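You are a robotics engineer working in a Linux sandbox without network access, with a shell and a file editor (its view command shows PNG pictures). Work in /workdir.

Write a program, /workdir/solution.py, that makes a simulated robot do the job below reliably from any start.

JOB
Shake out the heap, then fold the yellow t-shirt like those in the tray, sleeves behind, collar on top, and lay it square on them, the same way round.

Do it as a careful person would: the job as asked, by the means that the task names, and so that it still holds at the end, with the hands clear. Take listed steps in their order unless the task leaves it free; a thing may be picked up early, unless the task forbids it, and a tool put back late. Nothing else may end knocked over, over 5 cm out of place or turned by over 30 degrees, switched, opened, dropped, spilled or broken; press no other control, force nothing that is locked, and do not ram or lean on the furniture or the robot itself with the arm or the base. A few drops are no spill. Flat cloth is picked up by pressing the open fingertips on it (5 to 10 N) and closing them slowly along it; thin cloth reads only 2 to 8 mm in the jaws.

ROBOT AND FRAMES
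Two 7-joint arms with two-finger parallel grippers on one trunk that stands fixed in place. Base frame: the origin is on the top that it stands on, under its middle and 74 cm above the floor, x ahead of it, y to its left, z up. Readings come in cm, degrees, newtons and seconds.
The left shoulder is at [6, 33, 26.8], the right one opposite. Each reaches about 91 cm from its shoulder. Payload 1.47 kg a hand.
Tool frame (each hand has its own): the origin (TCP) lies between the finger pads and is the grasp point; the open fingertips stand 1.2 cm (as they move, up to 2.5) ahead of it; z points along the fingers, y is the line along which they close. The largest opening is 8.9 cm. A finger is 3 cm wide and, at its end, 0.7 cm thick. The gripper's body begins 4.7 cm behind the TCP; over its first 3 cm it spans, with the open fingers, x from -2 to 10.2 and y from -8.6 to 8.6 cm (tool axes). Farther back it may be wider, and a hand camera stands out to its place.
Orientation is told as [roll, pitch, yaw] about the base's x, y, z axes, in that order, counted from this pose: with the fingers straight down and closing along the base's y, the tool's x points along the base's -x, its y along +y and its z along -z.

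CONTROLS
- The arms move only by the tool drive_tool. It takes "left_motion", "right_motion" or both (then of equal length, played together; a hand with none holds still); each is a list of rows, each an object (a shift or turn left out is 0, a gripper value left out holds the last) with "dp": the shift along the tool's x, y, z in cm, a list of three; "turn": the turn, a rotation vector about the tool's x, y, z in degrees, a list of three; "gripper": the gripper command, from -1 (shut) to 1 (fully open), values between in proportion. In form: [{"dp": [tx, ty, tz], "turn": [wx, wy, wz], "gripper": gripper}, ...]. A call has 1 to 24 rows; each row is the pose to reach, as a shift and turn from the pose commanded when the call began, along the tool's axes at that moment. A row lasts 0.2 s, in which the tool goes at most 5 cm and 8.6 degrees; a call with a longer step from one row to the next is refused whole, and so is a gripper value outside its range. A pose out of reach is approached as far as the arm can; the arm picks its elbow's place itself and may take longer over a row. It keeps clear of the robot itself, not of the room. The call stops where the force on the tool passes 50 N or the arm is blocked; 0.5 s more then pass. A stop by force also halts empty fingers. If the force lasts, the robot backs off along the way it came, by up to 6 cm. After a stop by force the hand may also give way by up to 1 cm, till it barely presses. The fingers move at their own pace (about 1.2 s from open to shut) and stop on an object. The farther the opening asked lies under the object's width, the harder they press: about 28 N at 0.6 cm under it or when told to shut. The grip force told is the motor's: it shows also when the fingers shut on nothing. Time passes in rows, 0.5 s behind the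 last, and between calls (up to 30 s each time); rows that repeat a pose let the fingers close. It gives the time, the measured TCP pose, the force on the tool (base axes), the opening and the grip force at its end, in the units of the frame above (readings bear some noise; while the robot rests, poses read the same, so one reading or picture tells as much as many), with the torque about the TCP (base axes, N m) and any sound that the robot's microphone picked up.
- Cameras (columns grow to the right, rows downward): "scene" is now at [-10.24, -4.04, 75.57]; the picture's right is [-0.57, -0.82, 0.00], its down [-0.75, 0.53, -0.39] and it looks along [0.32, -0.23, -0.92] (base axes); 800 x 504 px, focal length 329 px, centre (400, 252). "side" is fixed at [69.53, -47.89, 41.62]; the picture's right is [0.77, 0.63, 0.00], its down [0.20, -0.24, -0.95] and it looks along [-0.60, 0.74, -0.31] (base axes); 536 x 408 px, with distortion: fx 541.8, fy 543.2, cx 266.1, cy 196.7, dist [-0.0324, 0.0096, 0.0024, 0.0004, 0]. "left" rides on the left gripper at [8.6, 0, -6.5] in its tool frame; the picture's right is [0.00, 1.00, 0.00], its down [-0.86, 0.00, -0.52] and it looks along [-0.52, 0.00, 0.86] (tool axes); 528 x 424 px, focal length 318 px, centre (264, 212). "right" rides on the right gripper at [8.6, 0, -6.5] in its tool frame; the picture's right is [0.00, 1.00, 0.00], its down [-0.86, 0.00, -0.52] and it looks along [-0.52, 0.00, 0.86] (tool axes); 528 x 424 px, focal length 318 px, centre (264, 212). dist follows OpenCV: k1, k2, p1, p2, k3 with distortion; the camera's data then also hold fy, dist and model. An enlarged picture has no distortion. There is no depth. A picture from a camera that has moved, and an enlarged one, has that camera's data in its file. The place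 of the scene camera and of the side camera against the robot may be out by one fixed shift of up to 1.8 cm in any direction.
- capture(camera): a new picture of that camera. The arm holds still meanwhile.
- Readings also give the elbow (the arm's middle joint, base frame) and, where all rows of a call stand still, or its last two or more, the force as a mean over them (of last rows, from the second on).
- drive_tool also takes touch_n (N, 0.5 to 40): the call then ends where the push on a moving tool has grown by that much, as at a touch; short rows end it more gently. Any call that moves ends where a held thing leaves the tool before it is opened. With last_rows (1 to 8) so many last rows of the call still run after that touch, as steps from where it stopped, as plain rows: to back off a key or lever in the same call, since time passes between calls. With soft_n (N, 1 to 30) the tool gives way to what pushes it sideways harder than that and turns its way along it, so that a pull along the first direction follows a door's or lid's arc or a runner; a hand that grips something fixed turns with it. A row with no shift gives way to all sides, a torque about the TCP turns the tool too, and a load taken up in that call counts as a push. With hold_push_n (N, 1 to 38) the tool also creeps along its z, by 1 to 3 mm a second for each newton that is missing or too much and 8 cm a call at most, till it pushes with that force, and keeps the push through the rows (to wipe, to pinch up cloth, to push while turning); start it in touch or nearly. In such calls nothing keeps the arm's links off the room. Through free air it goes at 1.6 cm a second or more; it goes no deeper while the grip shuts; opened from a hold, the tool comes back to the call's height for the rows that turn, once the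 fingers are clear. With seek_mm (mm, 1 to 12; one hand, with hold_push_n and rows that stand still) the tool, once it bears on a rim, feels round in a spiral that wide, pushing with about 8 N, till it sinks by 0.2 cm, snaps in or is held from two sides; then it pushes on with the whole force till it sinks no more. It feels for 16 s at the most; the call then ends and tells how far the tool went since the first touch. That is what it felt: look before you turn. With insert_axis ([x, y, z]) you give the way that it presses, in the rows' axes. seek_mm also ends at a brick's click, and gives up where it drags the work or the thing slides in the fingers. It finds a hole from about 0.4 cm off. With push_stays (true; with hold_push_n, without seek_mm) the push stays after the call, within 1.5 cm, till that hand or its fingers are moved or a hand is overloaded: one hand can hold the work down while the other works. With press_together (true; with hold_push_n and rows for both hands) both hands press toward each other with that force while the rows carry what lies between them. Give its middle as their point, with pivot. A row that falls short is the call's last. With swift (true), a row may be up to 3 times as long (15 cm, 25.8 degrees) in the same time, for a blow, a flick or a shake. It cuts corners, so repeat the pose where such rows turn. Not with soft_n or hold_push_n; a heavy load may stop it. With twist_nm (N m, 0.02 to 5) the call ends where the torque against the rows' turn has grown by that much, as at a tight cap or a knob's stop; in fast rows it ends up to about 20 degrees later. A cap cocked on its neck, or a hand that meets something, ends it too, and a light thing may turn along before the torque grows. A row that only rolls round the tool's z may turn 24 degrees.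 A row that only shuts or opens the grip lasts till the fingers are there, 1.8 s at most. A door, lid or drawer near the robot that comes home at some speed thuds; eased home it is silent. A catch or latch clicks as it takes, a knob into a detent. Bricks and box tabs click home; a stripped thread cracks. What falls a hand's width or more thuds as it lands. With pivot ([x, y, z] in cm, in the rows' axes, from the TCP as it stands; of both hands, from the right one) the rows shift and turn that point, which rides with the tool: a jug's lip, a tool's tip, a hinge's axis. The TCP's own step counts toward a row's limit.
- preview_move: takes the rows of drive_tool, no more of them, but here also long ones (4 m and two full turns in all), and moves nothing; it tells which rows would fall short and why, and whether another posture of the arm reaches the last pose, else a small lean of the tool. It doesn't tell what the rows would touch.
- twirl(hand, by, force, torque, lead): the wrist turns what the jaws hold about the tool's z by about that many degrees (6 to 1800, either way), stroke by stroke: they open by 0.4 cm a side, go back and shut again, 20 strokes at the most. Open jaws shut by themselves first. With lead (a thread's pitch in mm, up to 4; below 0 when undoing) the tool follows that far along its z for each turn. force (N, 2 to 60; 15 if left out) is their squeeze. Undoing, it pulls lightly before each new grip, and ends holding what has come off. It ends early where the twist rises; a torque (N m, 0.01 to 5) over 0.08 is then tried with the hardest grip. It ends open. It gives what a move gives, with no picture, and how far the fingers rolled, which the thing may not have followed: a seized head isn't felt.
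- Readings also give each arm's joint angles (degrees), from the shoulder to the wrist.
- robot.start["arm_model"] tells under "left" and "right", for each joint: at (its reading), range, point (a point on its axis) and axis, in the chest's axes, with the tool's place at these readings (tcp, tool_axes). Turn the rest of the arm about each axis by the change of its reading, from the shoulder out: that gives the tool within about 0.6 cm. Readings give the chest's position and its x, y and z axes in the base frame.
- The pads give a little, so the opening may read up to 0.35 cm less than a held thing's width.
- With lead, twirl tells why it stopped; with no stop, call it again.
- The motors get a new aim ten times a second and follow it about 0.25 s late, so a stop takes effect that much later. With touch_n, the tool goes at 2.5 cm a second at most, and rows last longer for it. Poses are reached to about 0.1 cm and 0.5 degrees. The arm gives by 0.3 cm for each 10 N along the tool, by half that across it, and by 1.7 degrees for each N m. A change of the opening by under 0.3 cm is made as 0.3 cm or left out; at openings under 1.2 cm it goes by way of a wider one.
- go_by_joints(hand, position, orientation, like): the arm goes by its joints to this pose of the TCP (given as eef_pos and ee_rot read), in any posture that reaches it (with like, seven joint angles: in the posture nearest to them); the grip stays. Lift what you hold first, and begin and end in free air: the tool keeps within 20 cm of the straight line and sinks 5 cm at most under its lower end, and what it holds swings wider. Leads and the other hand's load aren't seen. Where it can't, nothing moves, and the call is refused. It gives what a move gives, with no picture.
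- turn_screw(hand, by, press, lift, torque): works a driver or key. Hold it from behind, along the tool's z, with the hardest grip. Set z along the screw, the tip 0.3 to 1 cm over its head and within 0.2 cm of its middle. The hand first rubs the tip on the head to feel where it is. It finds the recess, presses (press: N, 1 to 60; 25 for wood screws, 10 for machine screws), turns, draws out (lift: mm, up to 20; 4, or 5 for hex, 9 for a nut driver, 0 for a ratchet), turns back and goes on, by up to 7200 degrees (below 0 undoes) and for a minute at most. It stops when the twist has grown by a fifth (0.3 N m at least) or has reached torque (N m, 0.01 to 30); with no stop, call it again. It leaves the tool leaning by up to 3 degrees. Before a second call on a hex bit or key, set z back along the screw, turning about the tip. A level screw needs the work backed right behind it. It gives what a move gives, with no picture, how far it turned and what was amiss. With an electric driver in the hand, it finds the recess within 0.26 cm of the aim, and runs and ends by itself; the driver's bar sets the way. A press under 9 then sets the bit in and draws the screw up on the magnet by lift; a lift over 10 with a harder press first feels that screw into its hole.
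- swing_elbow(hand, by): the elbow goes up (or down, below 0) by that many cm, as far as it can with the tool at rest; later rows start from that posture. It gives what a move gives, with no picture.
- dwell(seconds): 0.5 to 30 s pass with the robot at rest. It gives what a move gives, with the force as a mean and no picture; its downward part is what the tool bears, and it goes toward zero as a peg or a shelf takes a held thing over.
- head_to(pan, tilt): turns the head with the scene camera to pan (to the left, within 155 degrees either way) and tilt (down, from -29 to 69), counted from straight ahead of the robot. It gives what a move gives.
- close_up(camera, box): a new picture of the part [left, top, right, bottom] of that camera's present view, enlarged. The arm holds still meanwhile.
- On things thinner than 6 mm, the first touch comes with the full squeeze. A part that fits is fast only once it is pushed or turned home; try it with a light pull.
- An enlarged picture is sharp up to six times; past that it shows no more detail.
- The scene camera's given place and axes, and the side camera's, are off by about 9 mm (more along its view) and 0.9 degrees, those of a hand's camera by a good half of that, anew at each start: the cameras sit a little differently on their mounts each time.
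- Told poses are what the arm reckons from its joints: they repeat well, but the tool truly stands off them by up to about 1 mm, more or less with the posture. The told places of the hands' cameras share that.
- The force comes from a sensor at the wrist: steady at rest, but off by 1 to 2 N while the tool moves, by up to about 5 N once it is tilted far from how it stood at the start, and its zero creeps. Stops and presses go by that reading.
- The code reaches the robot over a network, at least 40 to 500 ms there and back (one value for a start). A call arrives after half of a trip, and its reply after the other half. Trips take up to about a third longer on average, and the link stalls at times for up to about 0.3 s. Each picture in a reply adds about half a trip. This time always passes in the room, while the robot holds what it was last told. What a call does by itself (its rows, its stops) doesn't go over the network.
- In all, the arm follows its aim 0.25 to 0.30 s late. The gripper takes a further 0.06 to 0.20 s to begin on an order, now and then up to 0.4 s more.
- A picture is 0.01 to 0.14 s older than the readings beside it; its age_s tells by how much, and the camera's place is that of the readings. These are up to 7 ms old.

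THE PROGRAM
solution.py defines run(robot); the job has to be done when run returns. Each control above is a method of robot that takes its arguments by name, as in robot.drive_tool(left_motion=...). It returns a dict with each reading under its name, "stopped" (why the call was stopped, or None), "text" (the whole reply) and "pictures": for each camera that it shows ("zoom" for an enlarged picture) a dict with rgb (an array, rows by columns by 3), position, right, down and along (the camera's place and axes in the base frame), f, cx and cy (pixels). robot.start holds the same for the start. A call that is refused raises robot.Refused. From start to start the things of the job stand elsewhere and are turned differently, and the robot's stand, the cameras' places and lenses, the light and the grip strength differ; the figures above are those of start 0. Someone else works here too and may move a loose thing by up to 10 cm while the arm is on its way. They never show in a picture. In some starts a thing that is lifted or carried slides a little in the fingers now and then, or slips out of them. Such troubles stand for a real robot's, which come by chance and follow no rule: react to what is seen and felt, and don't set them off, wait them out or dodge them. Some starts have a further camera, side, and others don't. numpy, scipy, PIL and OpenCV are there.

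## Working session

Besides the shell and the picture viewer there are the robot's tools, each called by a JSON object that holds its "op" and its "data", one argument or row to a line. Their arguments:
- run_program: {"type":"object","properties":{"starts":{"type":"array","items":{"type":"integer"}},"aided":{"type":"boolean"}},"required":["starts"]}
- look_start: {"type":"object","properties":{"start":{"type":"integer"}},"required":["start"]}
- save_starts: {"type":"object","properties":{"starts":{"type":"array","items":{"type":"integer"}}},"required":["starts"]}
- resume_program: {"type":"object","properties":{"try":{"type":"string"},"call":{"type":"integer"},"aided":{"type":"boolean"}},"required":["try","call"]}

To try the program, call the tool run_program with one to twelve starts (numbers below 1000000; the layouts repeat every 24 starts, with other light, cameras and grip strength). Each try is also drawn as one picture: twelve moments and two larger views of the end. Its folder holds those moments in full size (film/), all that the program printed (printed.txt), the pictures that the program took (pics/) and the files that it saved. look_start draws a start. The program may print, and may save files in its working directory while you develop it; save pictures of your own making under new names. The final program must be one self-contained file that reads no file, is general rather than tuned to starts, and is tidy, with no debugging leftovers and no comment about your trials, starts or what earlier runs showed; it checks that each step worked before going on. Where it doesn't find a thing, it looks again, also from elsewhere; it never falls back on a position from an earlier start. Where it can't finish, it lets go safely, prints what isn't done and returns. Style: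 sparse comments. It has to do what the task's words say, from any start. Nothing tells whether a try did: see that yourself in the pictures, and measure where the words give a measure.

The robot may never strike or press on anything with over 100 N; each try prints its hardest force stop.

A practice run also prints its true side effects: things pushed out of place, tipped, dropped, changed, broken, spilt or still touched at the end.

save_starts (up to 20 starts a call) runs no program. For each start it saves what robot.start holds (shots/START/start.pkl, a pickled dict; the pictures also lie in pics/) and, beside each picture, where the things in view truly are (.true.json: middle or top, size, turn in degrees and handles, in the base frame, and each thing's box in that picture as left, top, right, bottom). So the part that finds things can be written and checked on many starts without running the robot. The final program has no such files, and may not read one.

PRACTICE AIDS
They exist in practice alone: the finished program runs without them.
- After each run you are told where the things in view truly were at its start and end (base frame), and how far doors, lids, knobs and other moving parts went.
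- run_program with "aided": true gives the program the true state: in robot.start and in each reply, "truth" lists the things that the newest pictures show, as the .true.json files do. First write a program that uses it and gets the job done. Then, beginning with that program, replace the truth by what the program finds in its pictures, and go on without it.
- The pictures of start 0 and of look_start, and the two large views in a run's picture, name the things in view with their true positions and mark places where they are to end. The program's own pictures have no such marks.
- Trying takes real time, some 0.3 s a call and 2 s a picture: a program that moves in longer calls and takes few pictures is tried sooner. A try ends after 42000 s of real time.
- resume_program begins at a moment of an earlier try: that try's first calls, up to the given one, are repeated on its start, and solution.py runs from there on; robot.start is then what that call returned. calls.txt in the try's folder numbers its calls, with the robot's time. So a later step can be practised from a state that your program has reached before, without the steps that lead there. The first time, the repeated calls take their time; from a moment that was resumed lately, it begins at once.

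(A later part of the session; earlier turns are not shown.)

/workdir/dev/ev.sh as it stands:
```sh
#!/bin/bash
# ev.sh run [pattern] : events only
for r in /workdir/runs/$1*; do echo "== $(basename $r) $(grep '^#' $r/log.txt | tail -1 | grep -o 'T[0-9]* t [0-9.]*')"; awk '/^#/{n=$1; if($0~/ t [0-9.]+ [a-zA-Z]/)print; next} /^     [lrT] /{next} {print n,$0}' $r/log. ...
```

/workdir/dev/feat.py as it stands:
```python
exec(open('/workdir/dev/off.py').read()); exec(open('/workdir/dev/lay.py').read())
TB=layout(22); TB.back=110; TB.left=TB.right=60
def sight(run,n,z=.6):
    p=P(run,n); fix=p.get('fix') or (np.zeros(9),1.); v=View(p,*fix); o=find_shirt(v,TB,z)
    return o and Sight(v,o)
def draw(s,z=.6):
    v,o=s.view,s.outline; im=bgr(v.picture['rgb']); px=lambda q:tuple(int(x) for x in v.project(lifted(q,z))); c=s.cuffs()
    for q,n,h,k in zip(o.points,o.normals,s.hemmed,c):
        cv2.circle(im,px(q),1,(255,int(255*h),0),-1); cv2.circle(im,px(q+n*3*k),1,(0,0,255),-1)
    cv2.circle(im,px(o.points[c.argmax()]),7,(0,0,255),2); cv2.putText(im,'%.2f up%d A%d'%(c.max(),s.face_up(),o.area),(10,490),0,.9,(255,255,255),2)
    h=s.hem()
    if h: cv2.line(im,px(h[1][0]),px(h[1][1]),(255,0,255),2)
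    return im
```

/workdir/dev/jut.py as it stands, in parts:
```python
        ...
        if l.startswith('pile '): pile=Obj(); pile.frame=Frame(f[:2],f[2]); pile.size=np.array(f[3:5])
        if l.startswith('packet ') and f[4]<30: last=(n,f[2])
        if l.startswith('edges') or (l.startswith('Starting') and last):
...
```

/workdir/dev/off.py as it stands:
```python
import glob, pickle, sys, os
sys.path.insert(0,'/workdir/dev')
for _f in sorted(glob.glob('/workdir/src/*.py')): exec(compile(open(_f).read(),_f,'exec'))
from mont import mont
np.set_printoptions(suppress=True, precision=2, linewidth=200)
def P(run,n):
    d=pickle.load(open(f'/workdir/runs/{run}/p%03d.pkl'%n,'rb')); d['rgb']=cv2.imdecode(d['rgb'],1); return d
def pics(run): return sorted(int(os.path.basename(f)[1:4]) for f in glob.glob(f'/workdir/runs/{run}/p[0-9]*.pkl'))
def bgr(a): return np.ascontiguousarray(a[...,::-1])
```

{"op": "run_program", "data": {
  "starts": [360,363,366,367,371,375,376,378,379,380,381,387],
  "aided": true
}}

```text
start 360: the program ran to its end; ended at 340 s after 206 calls; force stops 0; side effects: none; picture: runs/040_start360/film.png
truly, at the start (base frame, cm): yellow t-shirt middle [9.1, -15.7, 3.2], its own corners (two of the hem, then the upper outer ends) [[9.5, -23.6, 0.1], [8.6, -16.4, 0.1], [18.9, -10.8, 0.1], [1.4, -21.2, 0.1]], the middle of its top edge [11.3, -7.3, 0.5], 20% lying open
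truly, at the end (base frame, cm): yellow t-shirt middle [-31.5, -22.1, 5.9], its own corners (two of the hem, then the upper outer ends) [[-33.9, -14.2, 4.8], [-26.4, -15.7, 5.8], [-27.5, -19.8, 5.5], [-35.9, -20.1, 5.8]], the middle of its top edge [-27.9, -9.8, 4.7], 29% lying open; folded green t-shirt middle [-31.0, -20.8, 3.6], turned -18.0 degrees; folded blue t-shirt middle [-31.6, -21.0, 1.5], turned -21.0 degrees; clothes tray middle [-31.4, -21.0, 1.3], turned -110.0 degrees

start 363: the program ran to its end; ended at 243 s after 159 calls; force stops 0; side effects: none; picture: runs/040_start363/film.png
truly, at the start (base frame, cm): yellow t-shirt middle [40.7, 9.1, 3.2], its own corners (two of the hem, then the upper outer ends) [[48.6, 9.6, 0.1], [41.4, 8.7, 0.1], [35.8, 18.9, 0.1], [46.2, 1.4, 0.1]], the middle of its top edge [32.3, 11.3, 0.5], 20% lying open; folded green t-shirt middle [45.3, -28.7, 3.6], turned 66.0 degrees; folded blue t-shirt middle [45.5, -29.6, 1.5], turned 63.0 degrees; clothes tray middle [45.4, -29.1, 1.3], turned -25.0 degrees
truly, at the end (base frame, cm): yellow t-shirt middle [45.2, -28.7, 5.9], its own corners (two of the hem, then the upper outer ends) [[37.0, -30.0, 5.3], [40.7, -21.0, 5.1], [42.1, -29.1, 5.5], [40.4, -31.7, 5.8]], the middle of its top edge [34.1, -24.8, 3.6], 28% lying open; folded green t-shirt middle [45.3, -28.7, 3.6], turned 66.0 degrees; folded blue t-shirt middle [45.5, -29.6, 1.5], turned 63.0 degrees; clothes tray middle [45.5, -29.1, 1.3], turned -25.0 degrees

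start 366: the program ran to its end; ended at 291 s after 206 calls; force stops 0; side effects: none; picture: runs/040_start366/film.png
truly, at the start (base frame, cm): yellow t-shirt middle [14.1, -15.7, 3.2], its own corners (two of the hem, then the upper outer ends) [[14.5, -23.6, 0.1], [13.6, -16.4, 0.1], [23.9, -10.8, 0.1], [6.4, -21.2, 0.1]], the middle of its top edge [16.3, -7.3, 0.5], 20% lying open
truly, at the end (base frame, cm): yellow t-shirt middle [-26.7, -24.7, 6.0], its own corners (two of the hem, then the upper outer ends) [[-36.5, -19.4, 5.8], [-24.6, -17.1, 5.6], [-23.1, -18.1, 5.5], [-26.8, -23.2, 5.4]], the middle of its top edge [-29.8, -12.5, 4.8], 30% lying open; folded green t-shirt middle [-27.1, -23.1, 3.6], turned 11.0 degrees; folded blue t-shirt middle [-28.0, -23.2, 1.5], turned 8.0 degrees; clothes tray middle [-27.3, -23.5, 1.3], turned -80.0 degrees

start 367: the program ran to its end; ended at 422 s after 329 calls; force stops 0; side effects: none; picture: runs/040_start367/film.png
truly, at the start (base frame, cm): yellow t-shirt middle [14.1, -15.7, 3.2], its own corners (two of the hem, then the upper outer ends) [[14.5, -23.6, 0.1], [13.6, -16.4, 0.1], [23.9, -10.8, 0.1], [6.4, -21.2, 0.1]], the middle of its top edge [16.3, -7.3, 0.5], 20% lying open
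truly, at the end (base frame, cm): yellow t-shirt middle [-27.6, -23.9, 6.0], its own corners (two of the hem, then the upper outer ends) [[-32.9, -15.6, 5.1], [-20.9, -14.6, 4.8], [-24.7, -18.8, 5.2], [-31.3, -19.4, 5.6]], the middle of its top edge [-29.5, -12.7, 4.8], 27% lying open; folded green t-shirt middle [-27.6, -21.2, 3.6], turned 4.0 degrees; folded blue t-shirt middle [-28.1, -22.9, 1.5], turned -5.0 degrees; clothes tray middle [-28.4, -21.6, 1.3], turned -97.0 degrees

start 371: the program ran to its end; ended at 300 s after 204 calls; force stops 0; side effects: none; picture: runs/040_start371/film.png
truly, at the start (base frame, cm): yellow t-shirt middle [14.1, -15.7, 3.2], its own corners (two of the hem, then the upper outer ends) [[14.5, -23.6, 0.1], [13.6, -16.4, 0.1], [23.9, -10.8, 0.1], [6.4, -21.2, 0.1]], the middle of its top edge [16.3, -7.3, 0.5], 20% lying open
truly, at the end (base frame, cm): yellow t-shirt middle [-21.1, -23.5, 6.0], its own corners (two of the hem, then the upper outer ends) [[-26.5, -14.9, 4.8], [-18.0, -14.1, 4.8], [-19.2, -21.6, 6.3], [-20.1, -21.1, 5.5]], the middle of its top edge [-22.1, -12.2, 4.8], 27% lying open; folded green t-shirt middle [-21.1, -20.5, 3.6], turned 2.0 degrees; folded blue t-shirt middle [-21.5, -20.7, 1.5], turned -1.0 degrees; clothes tray middle [-21.4, -20.8, 1.3], turned -90.0 degrees

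start 375: the program ran to its end; ended at 518 s after 373 calls; force stops 0; side effects: none; picture: runs/040_start375/film.png
truly, at the start (base frame, cm): yellow t-shirt middle [14.1, -15.7, 3.2], its own corners (two of the hem, then the upper outer ends) [[14.5, -23.6, 0.1], [13.6, -16.4, 0.1], [23.9, -10.8, 0.1], [6.4, -21.2, 0.1]], the middle of its top edge [16.3, -7.3, 0.5], 20% lying open
truly, at the end (base frame, cm): yellow t-shirt middle [-47.8, 10.0, 0.6], its own corners (two of the hem, then the upper outer ends) [[-24.9, 23.0, 0.6], [-26.6, 6.0, 1.5], [-59.2, 3.6, 2.6], [-55.9, 29.0, 0.1]], the middle of its top edge [-67.4, 7.2, 0.2], 75% lying open; folded green t-shirt middle [-28.6, -23.0, 3.6], turned -1.0 degrees; folded blue t-shirt middle [-28.7, -23.1, 1.5], turned -4.0 degrees; clothes tray middle [-28.9, -23.2, 1.3], turned -92.0 degrees

start 376: the program ran to its end; ended at 377 s after 215 calls; force stops 0; side effects: none; picture: runs/040_start376/film.png
truly, at the start (base frame, cm): yellow t-shirt middle [9.1, -15.7, 3.2], its own corners (two of the hem, then the upper outer ends) [[9.5, -23.6, 0.1], [8.6, -16.4, 0.1], [18.9, -10.8, 0.1], [1.4, -21.2, 0.1]], the middle of its top edge [11.3, -7.3, 0.5], 20% lying open
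truly, at the end (base frame, cm): yellow t-shirt middle [-22.7, -22.0, 6.0], its own corners (two of the hem, then the upper outer ends) [[-28.5, -15.1, 5.0], [-12.9, -13.1, 4.9], [-19.8, -20.1, 5.6], [-26.9, -18.7, 5.2]], the middle of its top edge [-20.9, -10.4, 4.8], 28% lying open; folded green t-shirt middle [-23.1, -21.0, 3.6], turned -10.0 degrees; folded blue t-shirt middle [-23.0, -21.2, 1.5], turned -12.0 degrees; clothes tray middle [-23.4, -21.2, 1.3], turned -101.0 degrees

start 378: the program ran to its end; ended at 216 s after 159 calls; force stops 0; side effects: none; picture: runs/040_start378/film.png
truly, at the start (base frame, cm): yellow t-shirt middle [40.7, 9.1, 3.2], its own corners (two of the hem, then the upper outer ends) [[48.6, 9.5, 0.1], [41.4, 8.6, 0.1], [35.8, 18.9, 0.1], [46.2, 1.4, 0.1]], the middle of its top edge [32.3, 11.3, 0.5], 20% lying open; folded green t-shirt middle [43.8, -33.1, 3.6], turned 81.0 degrees; folded blue t-shirt middle [44.0, -32.9, 1.5], turned 78.0 degrees; clothes tray middle [44.0, -33.4, 1.3], turned -11.0 degrees
truly, at the end (base frame, cm): yellow t-shirt middle [45.0, -33.4, 6.0], its own corners (two of the hem, then the upper outer ends) [[37.4, -35.5, 4.9], [39.3, -26.8, 5.4], [42.7, -33.4, 5.2], [43.9, -34.6, 5.7]], the middle of its top edge [32.4, -31.8, 4.7], 28% lying open; folded green t-shirt middle [43.8, -33.1, 3.6], turned 81.0 degrees; folded blue t-shirt middle [44.0, -32.9, 1.5], turned 78.0 degrees; clothes tray middle [44.0, -33.4, 1.3], turned -11.0 degrees

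start 379: the program ran to its end; ended at 318 s after 206 calls; force stops 0; side effects: none; picture: runs/040_start379/film.png
truly, at the start (base frame, cm): yellow t-shirt middle [19.1, -15.7, 3.2], its own corners (two of the hem, then the upper outer ends) [[19.5, -23.6, 0.1], [18.6, -16.4, 0.1], [28.9, -10.8, 0.1], [11.4, -21.2, 0.1]], the middle of its top edge [21.3, -7.3, 0.5], 20% lying open
truly, at the end (base frame, cm): yellow t-shirt middle [-21.9, -18.2, 6.0], its own corners (two of the hem, then the upper outer ends) [[-32.2, -14.0, 5.3], [-20.8, -8.8, 5.1], [-20.5, -13.4, 5.9], [-23.4, -17.9, 5.2]], the middle of its top edge [-26.5, -6.6, 4.8], 30% lying open; folded green t-shirt middle [-22.9, -16.7, 3.6], turned 19.0 degrees; folded blue t-shirt middle [-23.4, -16.9, 1.5], turned 17.0 degrees; clothes tray middle [-23.1, -17.1, 1.3], turned -72.0 degrees

start 380: the program ran to its end; ended at 257 s after 160 calls; force stops 0; side effects: none; picture: runs/040_start380/film.png
truly, at the start (base frame, cm): yellow t-shirt middle [41.3, 10.9, 3.2], its own corners (two of the hem, then the upper outer ends) [[33.4, 10.5, 0.1], [40.6, 11.4, 0.1], [46.2, 1.1, 0.1], [35.8, 18.6, 0.1]], the middle of its top edge [49.7, 8.7, 0.5], 21% lying open; folded green t-shirt middle [40.1, -29.8, 3.6], turned 111.0 degrees; folded blue t-shirt middle [40.3, -30.2, 1.5], turned 109.0 degrees; clothes tray middle [40.4, -30.0, 1.3], turned 20.0 degrees
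truly, at the end (base frame, cm): yellow t-shirt middle [41.4, -29.0, 5.9], its own corners (two of the hem, then the upper outer ends) [[36.8, -35.8, 4.8], [32.6, -29.5, 5.2], [38.6, -30.8, 5.2], [41.0, -33.2, 5.5]], the middle of its top edge [30.0, -35.0, 4.8], 28% lying open; folded green t-shirt middle [40.1, -29.8, 3.6], turned 111.0 degrees; folded blue t-shirt middle [40.3, -30.2, 1.5], turned 109.0 degrees; clothes tray middle [40.4, -30.0, 1.3], turned 20.0 degrees

start 381: the program ran to its end; ended at 368 s after 206 calls; force stops 0; side effects: none; picture: runs/040_start381/film.png
truly, at the start (base frame, cm): yellow t-shirt middle [14.1, -15.7, 3.2], its own corners (two of the hem, then the upper outer ends) [[14.5, -23.6, 0.1], [13.6, -16.4, 0.1], [23.9, -10.8, 0.1], [6.4, -21.2, 0.1]], the middle of its top edge [16.3, -7.3, 0.5], 20% lying open
truly, at the end (base frame, cm): yellow t-shirt middle [-21.9, -21.1, 6.0], its own corners (two of the hem, then the upper outer ends) [[-29.5, -14.6, 6.3], [-21.9, -12.2, 6.4], [-19.0, -14.5, 6.4], [-20.5, -19.1, 5.6]], the middle of its top edge [-24.8, -10.3, 4.8], 27% lying open; folded green t-shirt middle [-22.2, -19.8, 3.6], turned 12.0 degrees; folded blue t-shirt middle [-23.1, -19.9, 1.5], turned 10.0 degrees; clothes tray middle [-22.4, -20.2, 1.3], turned -79.0 degrees

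start 387: the program ran to its end; ended at 263 s after 160 calls; force stops 0; side effects: none; picture: runs/040_start387/film.png
truly, at the start (base frame, cm): yellow t-shirt middle [40.7, 9.1, 3.2], its own corners (two of the hem, then the upper outer ends) [[48.6, 9.6, 0.1], [41.4, 8.7, 0.1], [35.8, 18.9, 0.1], [46.2, 1.4, 0.1]], the middle of its top edge [32.3, 11.3, 0.5], 20% lying open; folded green t-shirt middle [45.3, -28.7, 3.6], turned 66.0 degrees; folded blue t-shirt middle [45.5, -29.6, 1.5], turned 63.0 degrees; clothes tray middle [45.4, -29.1, 1.3], turned -25.0 degrees
truly, at the end (base frame, cm): yellow t-shirt middle [46.0, -29.1, 5.9], its own corners (two of the hem, then the upper outer ends) [[37.3, -29.3, 5.3], [40.5, -21.7, 5.1], [42.7, -29.5, 5.7], [44.7, -31.9, 6.0]], the middle of its top edge [34.7, -23.9, 4.5], 30% lying open; folded green t-shirt middle [45.3, -28.7, 3.6], turned 66.0 degrees; folded blue t-shirt middle [45.5, -29.6, 1.5], turned 63.0 degrees; clothes tray middle [45.4, -29.1, 1.3], turned -25.0 degrees
```

```bash
cd /workdir; python3 dev/tr.py 040; dev/ev.sh 040 "Trying|Starting|TIME|edges|Trace|Error|go_by|corner|packet|!.*(force|block)" 170 | grep -v "changed by as much as was asked;" | head -150; sed -i "s/if l.startswith('packet ') and f\[4\]<30/if l.startswith('packet ') and f[4]<30 and length(np.array(f[:2])-pile.frame.origin)>12/" dev/jut.py; python3 dev/jut.py 040
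```

```text
360 205 ( -8.1 -11.3 6.5) (  9.0 -10.9 6.0) ( -8.6  10.2 4.7) (  7.6  11.4 4.9) neck [-0.5 11.4] 4.7 c [-0.1 -1.4] 5.9 top 8.0 own [[-5, 5], [3, 6], [3, 2], [-5, -1]] est [ 0.1 -0.1] 0.1
363 158 ( -7.8 -10.3 5.7) (  8.9  -9.2 5.6) ( -8.9  10.8 4.0) (  7.9  11.4 4.0) neck [-1.  11.8] 3.6 c [-0.   0.1] 5.9 top 7.9 own [[-5, 7], [5, 7], [-2, 3], [-5, 3]] est [0.2 1.1] 1.2
366 205 ( -8.7 -11.6 5.6) (  9.6 -10.5 6.6) ( -9.4   9.1 5.0) (  7.3  10.4 4.8) neck [-0.6 10.9] 4.8 c [ 0.1 -1.6] 6.0 top 8.1 own [[-9, 5], [4, 5], [5, 4], [0, 0]] est [0.1 0.1] 0.5
367 328 ( -8.5 -12.4 6.3) (  8.1 -11.4 5.1) ( -7.0   9.1 4.8) (  7.4   8.6 6.6) neck [-1.3  8.6] 4.8 c [-0.2 -2.7] 6.0 top 8.6 own [[-5, 6], [7, 6], [3, 2], [-4, 2]] est [-0.2  0. ] 0.8
371 203 ( -7.8 -12.2 6.1) (  8.5 -11.8 6.9) (-10.3   6.0 4.4) (  8.3   7.8 5.3) neck [-0.7  8.3] 4.8 c [-0.1 -3. ] 6.0 top 8.2 own [[-5, 6], [3, 6], [2, -1], [1, -1]] est [-0.2  0.1] 0.4
375 206 ( -7.6 -11.3 6.6) (  9.2  -9.7 6.4) ( -8.5   9.2 5.5) (  9.0  10.5 5.4) neck [-0.6 10.6] 4.8 c [ 0.5 -0.9] 5.9 top 8.1 own [[-8, 7], [5, 7], [5, 3], [-3, -2]] est [0.1 0.1] 0.6
376 214 ( -7.4 -11.5 5.7) (  8.8  -9.3 6.8) ( -7.5   9.4 5.2) ( 10.1  10.0 6.7) neck [ 0.3 10.8] 4.8 c [ 0.6 -0.9] 6.0 top 8.2 own [[-6, 5], [9, 10], [3, 1], [-4, 2]] est [-0.   0.1] 1.1
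378 158 ( -8.5 -10.2 6.4) (  8.2 -10.6 6.9) ( -9.4   9.2 5.5) (  8.5  10.2 5.2) neck [-0.5 11.5] 4.7 c [-0.1 -1.2] 6.0 top 8.0 own [[-3, 6], [6, 5], [0, 1], [-1, 0]] est [0.5 0.8] 0.0
379 205 ( -7.1 -12.0 5.4) (  9.2 -10.1 7.2) ( -9.7   7.6 5.4) (  8.9  10.6 5.1) neck [-0.1 10.7] 4.8 c [ 0.5 -1.7] 6.0 top 8.0 own [[-8, 6], [5, 7], [3, 2], [-1, -1]] est [-0.  -0.1] 0.7
380 159 ( -7.0 -11.9 5.9) (  9.6 -10.1 5.5) ( -6.9  12.0 4.5) (  7.7  11.2 5.2) neck [-1.2 11.3] 4.8 c [ 0.3 -1.5] 5.9 top 8.0 own [[-4, 5], [3, 7], [0, 2], [-3, 0]] est [0.3 0.3] 1.4
381 205 ( -9.0 -10.9 5.6) (  9.1 -10.0 5.7) ( -9.5   8.4 5.0) (  6.2  10.9 5.2) neck [-0.6  9.8] 4.8 c [ 0.  -1.3] 6.0 top 7.9 own [[-6, 7], [2, 7], [4, 5], [2, 0]] est [0.  0.1] 0.9
387 159 ( -8.4 -10.5 5.4) (  7.8 -10.6 6.8) ( -7.9  11.3 5.2) ( 10.0   9.7 4.8) neck [ 0.1 11.6] 4.5 c [-0.1 -0.8] 5.9 top 8.3 own [[-4, 7], [4, 7], [-2, 2], [-3, -1]] est [0.  0.7] 0.7
== 040_start360 T5732 t 339.4
#143 corner 1 11.18 0.97 ['left']
#152 packet [-45.3 12.6] 175.88 [18.6 43.7] 0.89 0.64
#165 packet [-57.4 13.3] 172.30 [18.8 21.3] 0.91 0.26
#171 packet [-57.4 13.3] 172.27 [18.8 21.2] 0.91 0.27
#205 edges [-0.3 0.1 -0.5 0.9] 1.94 [18.2 23.5] 0.92
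#205 packet [-30.8 -20.4] 74.00 [18.2 23.5] 0.92 0.21
== 040_start363 T4836 t 243.2
#109 packet [44.7 4.9] 4.03 [18.6 43.8] 0.92 0.40
#123 packet [56.3 6. ] 2.63 [18.6 21.7] 0.93 0.10
#127 packet [56.2 6. ] 2.64 [18.5 21.7] 0.93 0.09
#158 edges [-0.3 -1.1 -0.3 0.8] 2.75 [18.3 22.1] 0.89
#158 packet [ 43.4 -27.6] 159.93 [18.3 22.1] 0.89 0.40
== 040_start366 T5567 t 291.0
#143 corner 1 12.06 1.35 ['left']
#152 packet [-45.7 5.7] 181.38 [19.3 43.4] 0.91 0.23
#165 packet [-57.7 5.4] 182.64 [19.4 21.6] 0.91 0.16
#171 packet [-57.7 5.4] 182.61 [19.4 21.6] 0.91 0.20
#205 edges [0.8 0.4 0.1 0.7] 4.22 [19.4 23.4] 0.89
#205 packet [-27.4 -22.9] 105.73 [19.4 23.4] 0.89 0.62
== 040_start367 T6441 t 421.5
#116 Trying again: the cloth is not in the fingers.
#143 Trying again: the fingers met something above the cloth.
#155 Trying again: the fingers met something above the cloth.
#166 Trying again: the fingers met something above the cloth.
#178 Trying again: the fingers met something above the cloth.
#190 Trying again: the fingers met something above the cloth.
#201 Trying again: the fingers met something above the cloth.
#204 Starting over: a step failed again and again.
#267 corner 1 15.56 3.87 ['left']
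#276 packet [-43.2 11. ] 172.47 [18.5 43.5] 0.91 0.36
#289 packet [-55.1 12.7] 172.75 [18.7 22.1] 0.90 0.31
#295 packet [-55.2 12.7] 172.96 [18.7 22.1] 0.90 0.27
#328 edges [-0.5 0.5 -0.1 -1.2] 0.32 [18.4 22. ] 0.87
#328 packet [-27.6 -22.1] 95.15 [18.4 22. ] 0.87 0.46
== 040_start371 T5671 t 300.4
#143 corner 1 11.75 1.14 ['left']
#152 packet [-45.7 6.8] 182.95 [18.9 43.6] 0.88 0.66
#165 packet [-58.5 6.3] 186.45 [19. 21.9] 0.88 0.13
#171 packet [-58.5 6.3] 186.55 [19. 21.9] 0.88 0.15
#203 edges [ 0.5 1.4 -0.4 -1.7] 2.06 [18.7 22.1] 0.88
#203 packet [-21.4 -22.1] 94.45 [18.7 22.1] 0.88 0.41
== 040_start375 T8650 t 518.5
#145 corner 1 11.76 1.22 ['left']
#154 packet [-45.9 7.8] 180.03 [18.7 43.5] 0.94 0.21
#167 packet [-58.9 7.8] 183.90 [19.2 22.5] 0.90 0.23
#173 packet [-59. 7.7] 183.86 [19.1 22.5] 0.90 0.23
#206 edges [ 1.4 -0.3 1.1 0.5] 5.78 [21.3 22.4] 0.83
#206 packet [-28.4 -22.6] 95.41 [21.3 22.4] 0.83 1.64
#206 Starting over: the shirt does not lie square on the pile.
#372 TIME
== 040_start376 T6181 t 377.0
#129 Trying again: the cloth is not in the fingers.
#155 corner 1 10.83 1.17 ['left']
#163 packet [-47.1 10.2] 179.52 [18.6 43.2] 0.91 0.40
#176 packet [-60.2 10.1] 181.39 [19.2 22.9] 0.87 0.50
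#182 packet [-60.2 10.1] 181.39 [19.2 22.9] 0.87 0.50
#214 edges [ 0.1 -0.2 1.3 0.4] 1.06 [20.2 22.7] 0.83
#214 packet [-22.4 -20.7] 82.11 [20.2 22.7] 0.83 1.11
== 040_start378 T3782 t 216.0
#109 packet [44.6 -0.5] 4.35 [19.7 43.9] 0.90 0.70
#123 packet [56.7 0.3] 4.88 [19.8 22.9] 0.87 0.32
#127 packet [56.7 0.3] 4.86 [19.8 22.8] 0.87 0.30
#158 edges [ 0.3 -0.1 -0.9 0.5] 0.86 [18.7 23.3] 0.86
#158 packet [ 42.9 -32.9] 171.91 [18.7 23.3] 0.86 0.67
== 040_start379 T5799 t 318.1
#145 corner 1 12.25 1.04 ['left']
#153 packet [-48.3 9. ] 195.89 [19.5 43.4] 0.90 0.55
#166 packet [-59.8 5.9] 197.40 [19.8 21.3] 0.92 0.28
#172 packet [-59.8 5.9] 197.45 [19.8 21.3] 0.92 0.27
#205 edges [0.7 0.8 0.6 0.9] 1.76 [20.4 24.4] 0.84
#205 packet [-22.8 -16.8] 111.41 [20.4 24.4] 0.84 0.80
== 040_start380 T4928 t 256.9
#109 packet [43.5 1.4] -2.02 [18.2 43.4] 0.93 0.20
#123 packet [56.1 0.9] -1.83 [18.6 22.8] 0.88 0.29
#127 packet [56.1 0.9] -1.73 [18.6 22.8] 0.88 0.27
#159 edges [-0.6 0.2 -0.5 1.1] 362.35 [17.8 23.6] 0.88
#159 packet [ 39.4 -30. ] 204.72 [17.8 23.6] 0.88 0.70
== 040_start381 T6209 t 367.7
#145 corner 1 12.87 1.02 ['left']
#153 packet [-47.6 4. ] -168.85 [18.8 43.4] 0.90 0.51
#166 packet [-59.9 1.7] 195.12 [19.2 21.9] 0.91 0.25
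#172 packet [-59.9 1.7] 195.09 [19.2 21.9] 0.91 0.23
#205 edges [ 0.5 -0.2 -0.4 0.3] 3.44 [18.4 22.3] 0.90
#205 packet [-22.7 -19.6] 106.39 [18.4 22.3] 0.90 0.30
== 040_start387 T4978 t 262.5
#110 packet [44.2 4.8] 2.40 [19.5 43.9] 0.91 0.76
#124 packet [56.3 5.2] 6.15 [19.7 21.9] 0.89 0.23
#128 packet [56.3 5.2] 6.06 [19.6 21.9] 0.89 0.22
#159 edges [ 0.2 -0.4 0.7 0.9] -2.90 [19.9 23.3] 0.87
#159 packet [ 44. -28.] 153.78 [19.9 23.3] 0.87 0.74
040_start360 table [18.8 21.2] fill 0.91 jut [0.3 0.2 0.1] | pile [18.2 23.5] fill 0.93 jut [0.2 0.2 0.1]
040_start363 table [18.5 21.7] fill 0.94 jut [0.1 0.1 0.1] | pile [18.3 22.1] fill 0.90 jut [0.4 0.4 0.3]
040_start366 table [19.4 21.6] fill 0.91 jut [0.2 0.1 0.2] | pile [19.4 23.4] fill 0.90 jut [0.6 0.3 0.1]
040_start367 table [18.7 22.1] fill 0.91 jut [0.2 0.3 0.1] | pile [18.4 22. ] fill 0.87 jut [0.5 0.2 0.2]
040_start371 table [19.  21.9] fill 0.89 jut [0.1 0.2 0.2] | pile [18.7 22.1] fill 0.88 jut [0.4 0.4 0.4]
040_start375 table [19.1 22.5] fill 0.90 jut [0.1 0.2 0.1] | pile [21.3 22.4] fill 0.83 jut [1.6 0.4 0.2]
040_start376 table [19.2 22.9] fill 0.87 jut [0.5 0.2 0.2] | pile [20.2 22.7] fill 0.84 jut [1.1 1.  0.5]
040_start378 table [19.8 22.8] fill 0.88 jut [0.3 0.3 0.1] | pile [18.7 23.3] fill 0.87 jut [0.7 0.4 0.7]
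040_start379 table [19.8 21.3] fill 0.92 jut [0.2 0.3 0.1] | pile [20.4 24.4] fill 0.85 jut [0.8 0.3 0.3]
040_start380 table [18.6 22.8] fill 0.88 jut [0.3 0.2 0.1] | pile [17.8 23.6] fill 0.89 jut [0.7 0.4 0.1]
040_start381 table [19.2 21.9] fill 0.92 jut [0.2 0.2 0.2] | pile [18.4 22.3] fill 0.90 jut [0.2 0.3 0.2]
040_start387 table [19.6 21.9] fill 0.90 jut [0.2 0.2 0.2] | pile [19.9 23.3] fill 0.87 jut [0.7 0.3 0.2]
```

View /workdir/view/a.jpg

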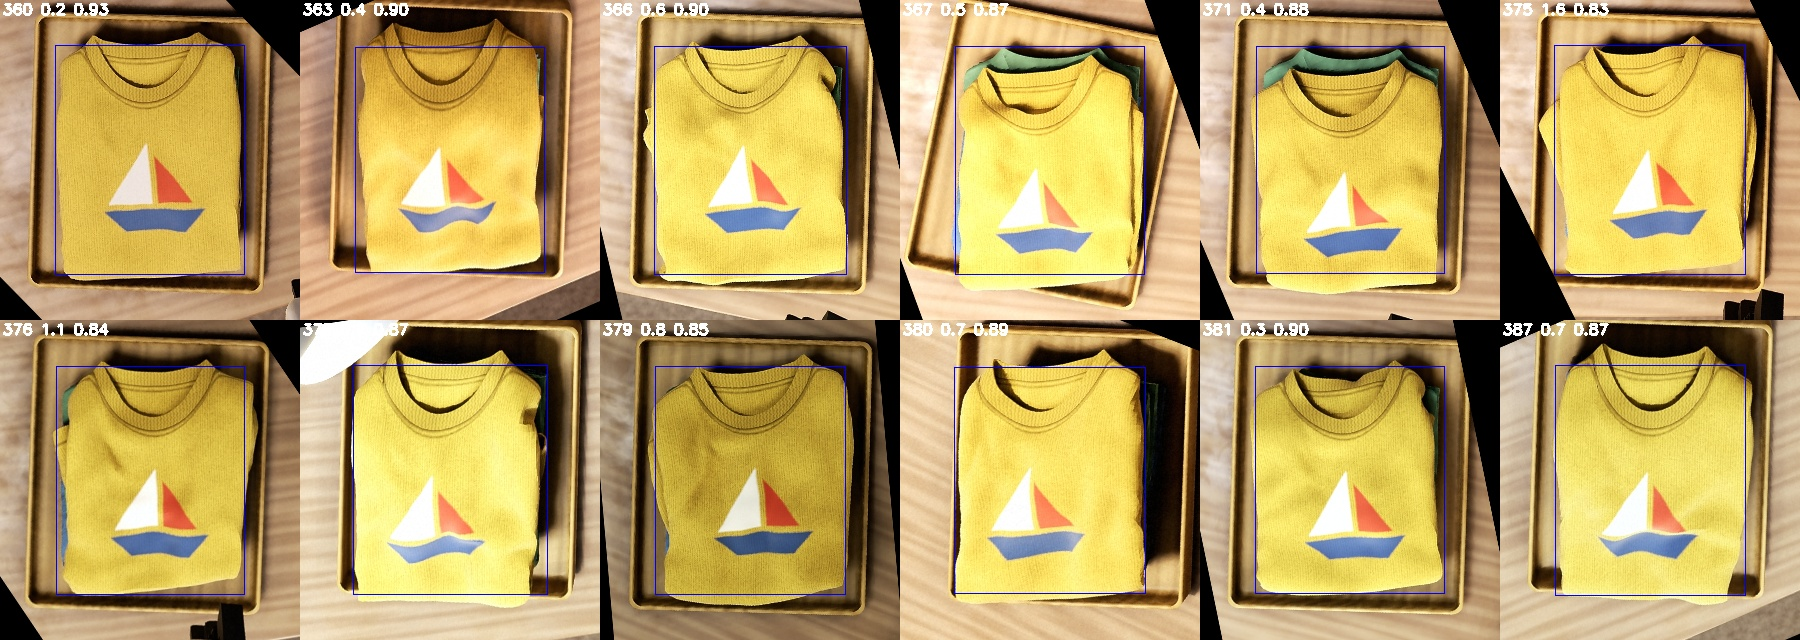

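```bash
cd /workdir && dev/ev.sh 040_start367 . 230 | head -120
```

```text
== 040_start367 T6441 t 421.5
 STAGE survey
#9 pile [-27.4 -21.2] 85.54 [18.6 22.5]
#20 calib [0.45, -0.42, 0.27, 0.36, -0.23, -0.33, 0.07, 0.37, 0.39] 4 0.05
#25 pile [-27.7 -21.9] 85.44 [18.9 22.8]
#25 table 47.5 84.5 44.5 40.5 place [-21. 7.5] 174.0
#25 STAGE shake_out
#32 SEE
#32 hem None False
#32 cuff left 0.99 (([25.7, -7.5]), ([0.6, 0.8]))
#32 cuff right 0.99 (([25.7, -7.5]), ([0.6, 0.8]))
#40 calib [0.56, -0.30, 0.29, 0.94, 0.53, -0.67, -0.86, 0.02, 0.33] 6 0.05
#43 SEE
#43 cuff right 0.98 (([24. , -8.6]), ([0.6, 0.8]))
#44 short right 15 [ 1. -14.2 61.4 163. 0. 0. 0. ] 3.99
#45 short right 15 [ 1. -14.5 61.4 163. -0. -9. 0. ] 6.10
#46 short right 15 [ 1. -14.9 61.3 163. -0. -18. 0. ] 7.53
#47 short right 15 [ 1. -15.3 61.1 163. -0. -28. 0. ] 9.10
#48 short right 15 [ 1.8 -15.6 60.8 163. 21. -36.4 0. ] 9.96
#49 short right 15 [ 1. -15.8 60.8 163. -0. -42. 0. ] 9.24
#50 take margin -0.03 {'r': ([ 24.2, -8.4, 3.1, -38.3, 2.5, 3.1, 4.3])}
#56 widths [0.28]
#61 SEE
#61 cuff left 0.34 (([-50.1, 10.5]), ([0.9, 0.5]))
#62 take margin 9.60 {'l': ([ -50. , 10.6, 3.1, -240. , 3.5, 2. , 4.3])}
#69 widths [0.28]
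#73 drive_tool [2] {'touch_n': 3.5} T1230 t 96.3 stopped in row 2 (right hand): the force on the tool changed by as much as was asked; the commanded pose now lies on the row's line, as far along as the tool got 
#73 ! stopped in row 2 (right hand): the force on the tool changed by as much as was asked; the commanded pose now lies on the row's line, as far along as the tool got
#73 span 50.70
#81 SEE
#81 cuff left 0.28 (([-30.5, -0.6]), ([ 1. , -0.2]))
#85 STAGE shake_out
#87 SEE
#87 hem [[-31.42, -3.98], [-26.09, 27.33]] False
#88 take margin 2.21 {'r': ([-30.5, -1.6, 3.1, 80.3, 3.9, -0.7, 4.3]), 'l': ([ -26.1, 24.5, 3. , -279.7, 2.5, -9.4, 4.3])}
#95 widths [0.25, 0.28]
#103 STAGE shake_out
#105 SEE
#105 flat [-19.6 16.7] 174.30 0.28 1.04 [19.64, 19.93] False
#105 STAGE fold_sides
#107 SEE
#107 fit [-19.6 16.7] 174.18 0.17 0.53 [[16.3, 16.3, 19.5, 19.7], [16.2, 16.3, 19.2, 19.9]]
#108 take margin 2.42 {'l': ([ -52.9, 0.1, 3.1, -176.2, 0.3, -4. , 3.8]), 'r': ([-24.8, 0.5, 3.1, 174.2, -0.4, -4. , 4.1])}
#115 widths [0.25, 0.2]
#115 side -1 ['left', 'right'] [([-17.9, 31.7]), ([-14.4, 3.5])] 9.31 9.33
#116 Trying again: the cloth is not in the fingers.
#121 STAGE fold_sides
#123 SEE
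#123 fit [-21.7 7.2] 172.66 0.21 0.47 [[16.0, 17.6, 21.0, 21.3], [16.0, 16.1, 22.1, 22.2]]
#124 take margin 2.97 {'l': ([ -54.8, -9.7, 3. , -168. , 18.1, -0.2, 3.8]), 'r': ([-27.2, -8.6, 3.1, 172.7, 0.4, -6. , 4.1])}
#130 drive_tool [2] {'touch_n': 12} T2361 t 170.3 stopped in row 2 (right hand): the force on the tool changed by as much as was asked; the commanded pose now lies on the row's line, as far along as the tool got 
#130 ! stopped in row 2 (right hand): the force on the tool changed by as much as was asked; the commanded pose now lies on the row's line, as far along as the tool got
#131 widths [0.36, 3.11]
#131 side -1 ['left', 'right'] [([-19.3, 32. ]), ([-14.1, 3.5])] -0.0 9.33
#135 STAGE fold_sides
#137 SEE
#137 fit [-21.9 7.3] 172.59 0.54 1.59 [[13.7, 11.8, 8.8, 8.8], [15.9, 16.0, 22.1, 22.1]]
#138 take margin 3.82 {'r': ([-31.1, -5.3, 2.9, 140.1, -2.6, -3.1, 5.1])}
#143 drive_tool [2] {'touch_n': 12} T2667 t 184.5 stopped in row 2 (right hand): the force on the tool changed by as much as was asked; the commanded pose now lies on the row's line, as far along as the tool got 
#143 ! stopped in row 2 (right hand): the force on the tool changed by as much as was asked; the commanded pose now lies on the row's line, as far along as the tool got
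#143 Trying again: the fingers met something above the cloth.
#146 STAGE fold_sides
#148 SEE
#148 fit [-21.9 7.3] 172.60 0.54 1.59 [[13.8, 11.9, 8.9, 8.8], [15.9, 16.0, 22.0, 22.1]]
#149 take margin 4.06 {'l': ([-31.5, -5.2, 2.9, -42.6, -9.3, 3.1, 5.1])}
#155 drive_tool [3] {'touch_n': 12} T2813 t 197.5 stopped in row 3 (left hand): the force on the tool changed by as much as was asked; the commanded pose now lies on the row's line, as far along as the tool got 
#155 ! stopped in row 3 (left hand): the force on the tool changed by as much as was asked; the commanded pose now lies on the row's line, as far along as the tool got
#155 Trying again: the fingers met something above the cloth.
#158 STAGE fold_sides
#160 SEE
#160 fit [-21.9 7.3] 172.59 0.54 1.58 [[13.9, 11.9, 8.9, 8.8], [15.9, 16.0, 22.1, 22.1]]
#161 take margin 4.06 {'l': ([ -31.7, -5.2, 2.9, -227.5, -9. , 3.9, 5.1])}
#166 drive_tool [3] {'touch_n': 12} T2959 t 209.0 stopped in row 3 (left hand): the force on the tool changed by as much as was asked; the commanded pose now lies on the row's line, as far along as the tool got 
#166 ! stopped in row 3 (left hand): the force on the tool changed by as much as was asked; the commanded pose now lies on the row's line, as far along as the tool got
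#166 Trying again: the fingers met something above the cloth.
#169 STAGE fold_sides
#171 SEE
#171 fit [-21.9 7.3] 172.49 0.53 1.58 [[13.9, 12.0, 8.9, 8.9], [15.9, 16.0, 22.0, 22.0]]
#172 take margin 3.83 {'r': ([-31.6, -5.4, 2.9, 134.3, -2.9, -2.8, 5.1])}
#178 drive_tool [2] {'touch_n': 12} T3071 t 220.1 stopped in row 2 (right hand): the force on the tool changed by as much as was asked; the commanded pose now lies on the row's line, as far along as the tool got 
#178 ! stopped in row 2 (right hand): the force on the tool changed by as much as was asked; the commanded pose now lies on the row's line, as far along as the tool got
#178 Trying again: the fingers met something above the cloth.
#181 STAGE fold_sides
#183 SEE
#183 fit [-21.9 7.3] 172.53 0.53 1.57 [[13.9, 11.9, 8.9, 8.9], [15.9, 16.0, 22.0, 22.1]]
#184 take margin 4.06 {'l': ([-31.7, -5.3, 2.9, -48.6, -8.9, 4.1, 5.1])}
#190 drive_tool [3] {'touch_n': 12} T3173 t 231.7 stopped in row 3 (left hand): the force on the tool changed by as much as was asked; the commanded pose now lies on the row's line, as far along as the tool got 
#190 ! stopped in row 3 (left hand): the force on the tool changed by as much as was asked; the commanded pose now lies on the row's line, as far along as the tool got
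#190 Trying again: the fingers met something above the cloth.
#193 STAGE fold_sides
#195 SEE
#195 fit [-21.9 7.3] 172.63 0.53 1.59 [[14.0, 12.0, 8.9, 8.8], [15.9, 16.0, 22.1, 22.1]]
#196 take margin 4.08 {'l': ([ -31.8, -5.2, 2.9, -228.8, -8.9, 4.1, 5.1])}
#201 drive_tool [3] {'touch_n': 12} T3280 t 242.4 stopped in row 3 (left hand): the force on the tool changed by as much as was asked; the commanded pose now lies on the row's line, as far along as the tool got 
#201 ! stopped in row 3 (left hand): the force on the tool changed by as much as was asked; the commanded pose now lies on the row's line, as far along as the tool got
#201 Trying again: the fingers met something above the cloth.
#204 Starting over: a step failed again and again.
#204 STAGE clear_pile
#207 SEE
#207 STAGE shake_out
#210 SEE
#210 hem [[-27.60, -5.41], [-20.58, 22.74]] False
#211 take margin 2.04 {'r': ([-25.7, -3.9, 3.1, 256. , 3.9, -1. , 4.3]), 'l': ([ -20.3, 19.8, 3. , -104. , 1.8, -9.4, 4.3])}
#217 widths [0.25, 0.28]
#222 short right 5 [-20.6 3.6 14.7 262.7 -6.4 -6.4 2.1] 2.35
#225 STAGE shake_out
#227 SEE
#227 flat [-20.3 15.5] 172.08 0.45 2.01 [19.68, 19.49] False
#227 STAGE fold_sides
#229 SEE
#229 fit [-20.4 15.3] 171.32 0.27 0.87 [[14.5, 16.2, 19.4, 19.9], [15.8, 16.2, 18.3, 19.2]]
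#230 take margin 2.66 {'l': ([ -55.3, 0.3, 3.1, -181.5, 8.9, -4.2, 3.8]), 'r': ([-26. , 1.2, 3.1, 171.3, 0.5, -6. , 4.1])}
#237 widths [0.31, 0.31]
#237 side -1 ['left', 'right'] [([-18.1, 32.9]), ([-12.5, 3.5])] 7.77 9.33
#240 SEE
#240 drawn [-7.6 0.2] -1.10
#245 STAGE fold_sides
#247 SEE
#247 fit [-21.8 7.7] 170.03 0.29 0.84 [[8.5, 9.4, 9.3, 9.2], [15.9, 16.1, 19.2, 20.1]]
#248 take margin 5.99 {'l': ([ -51.3, 33.4, 3.1, -198.8, 1.3, 3.8, 3.8])}
```

```bash
cd /workdir && T=1 python3 dev/se.py 5 400 040_start367:0:25
```

```text
25
```

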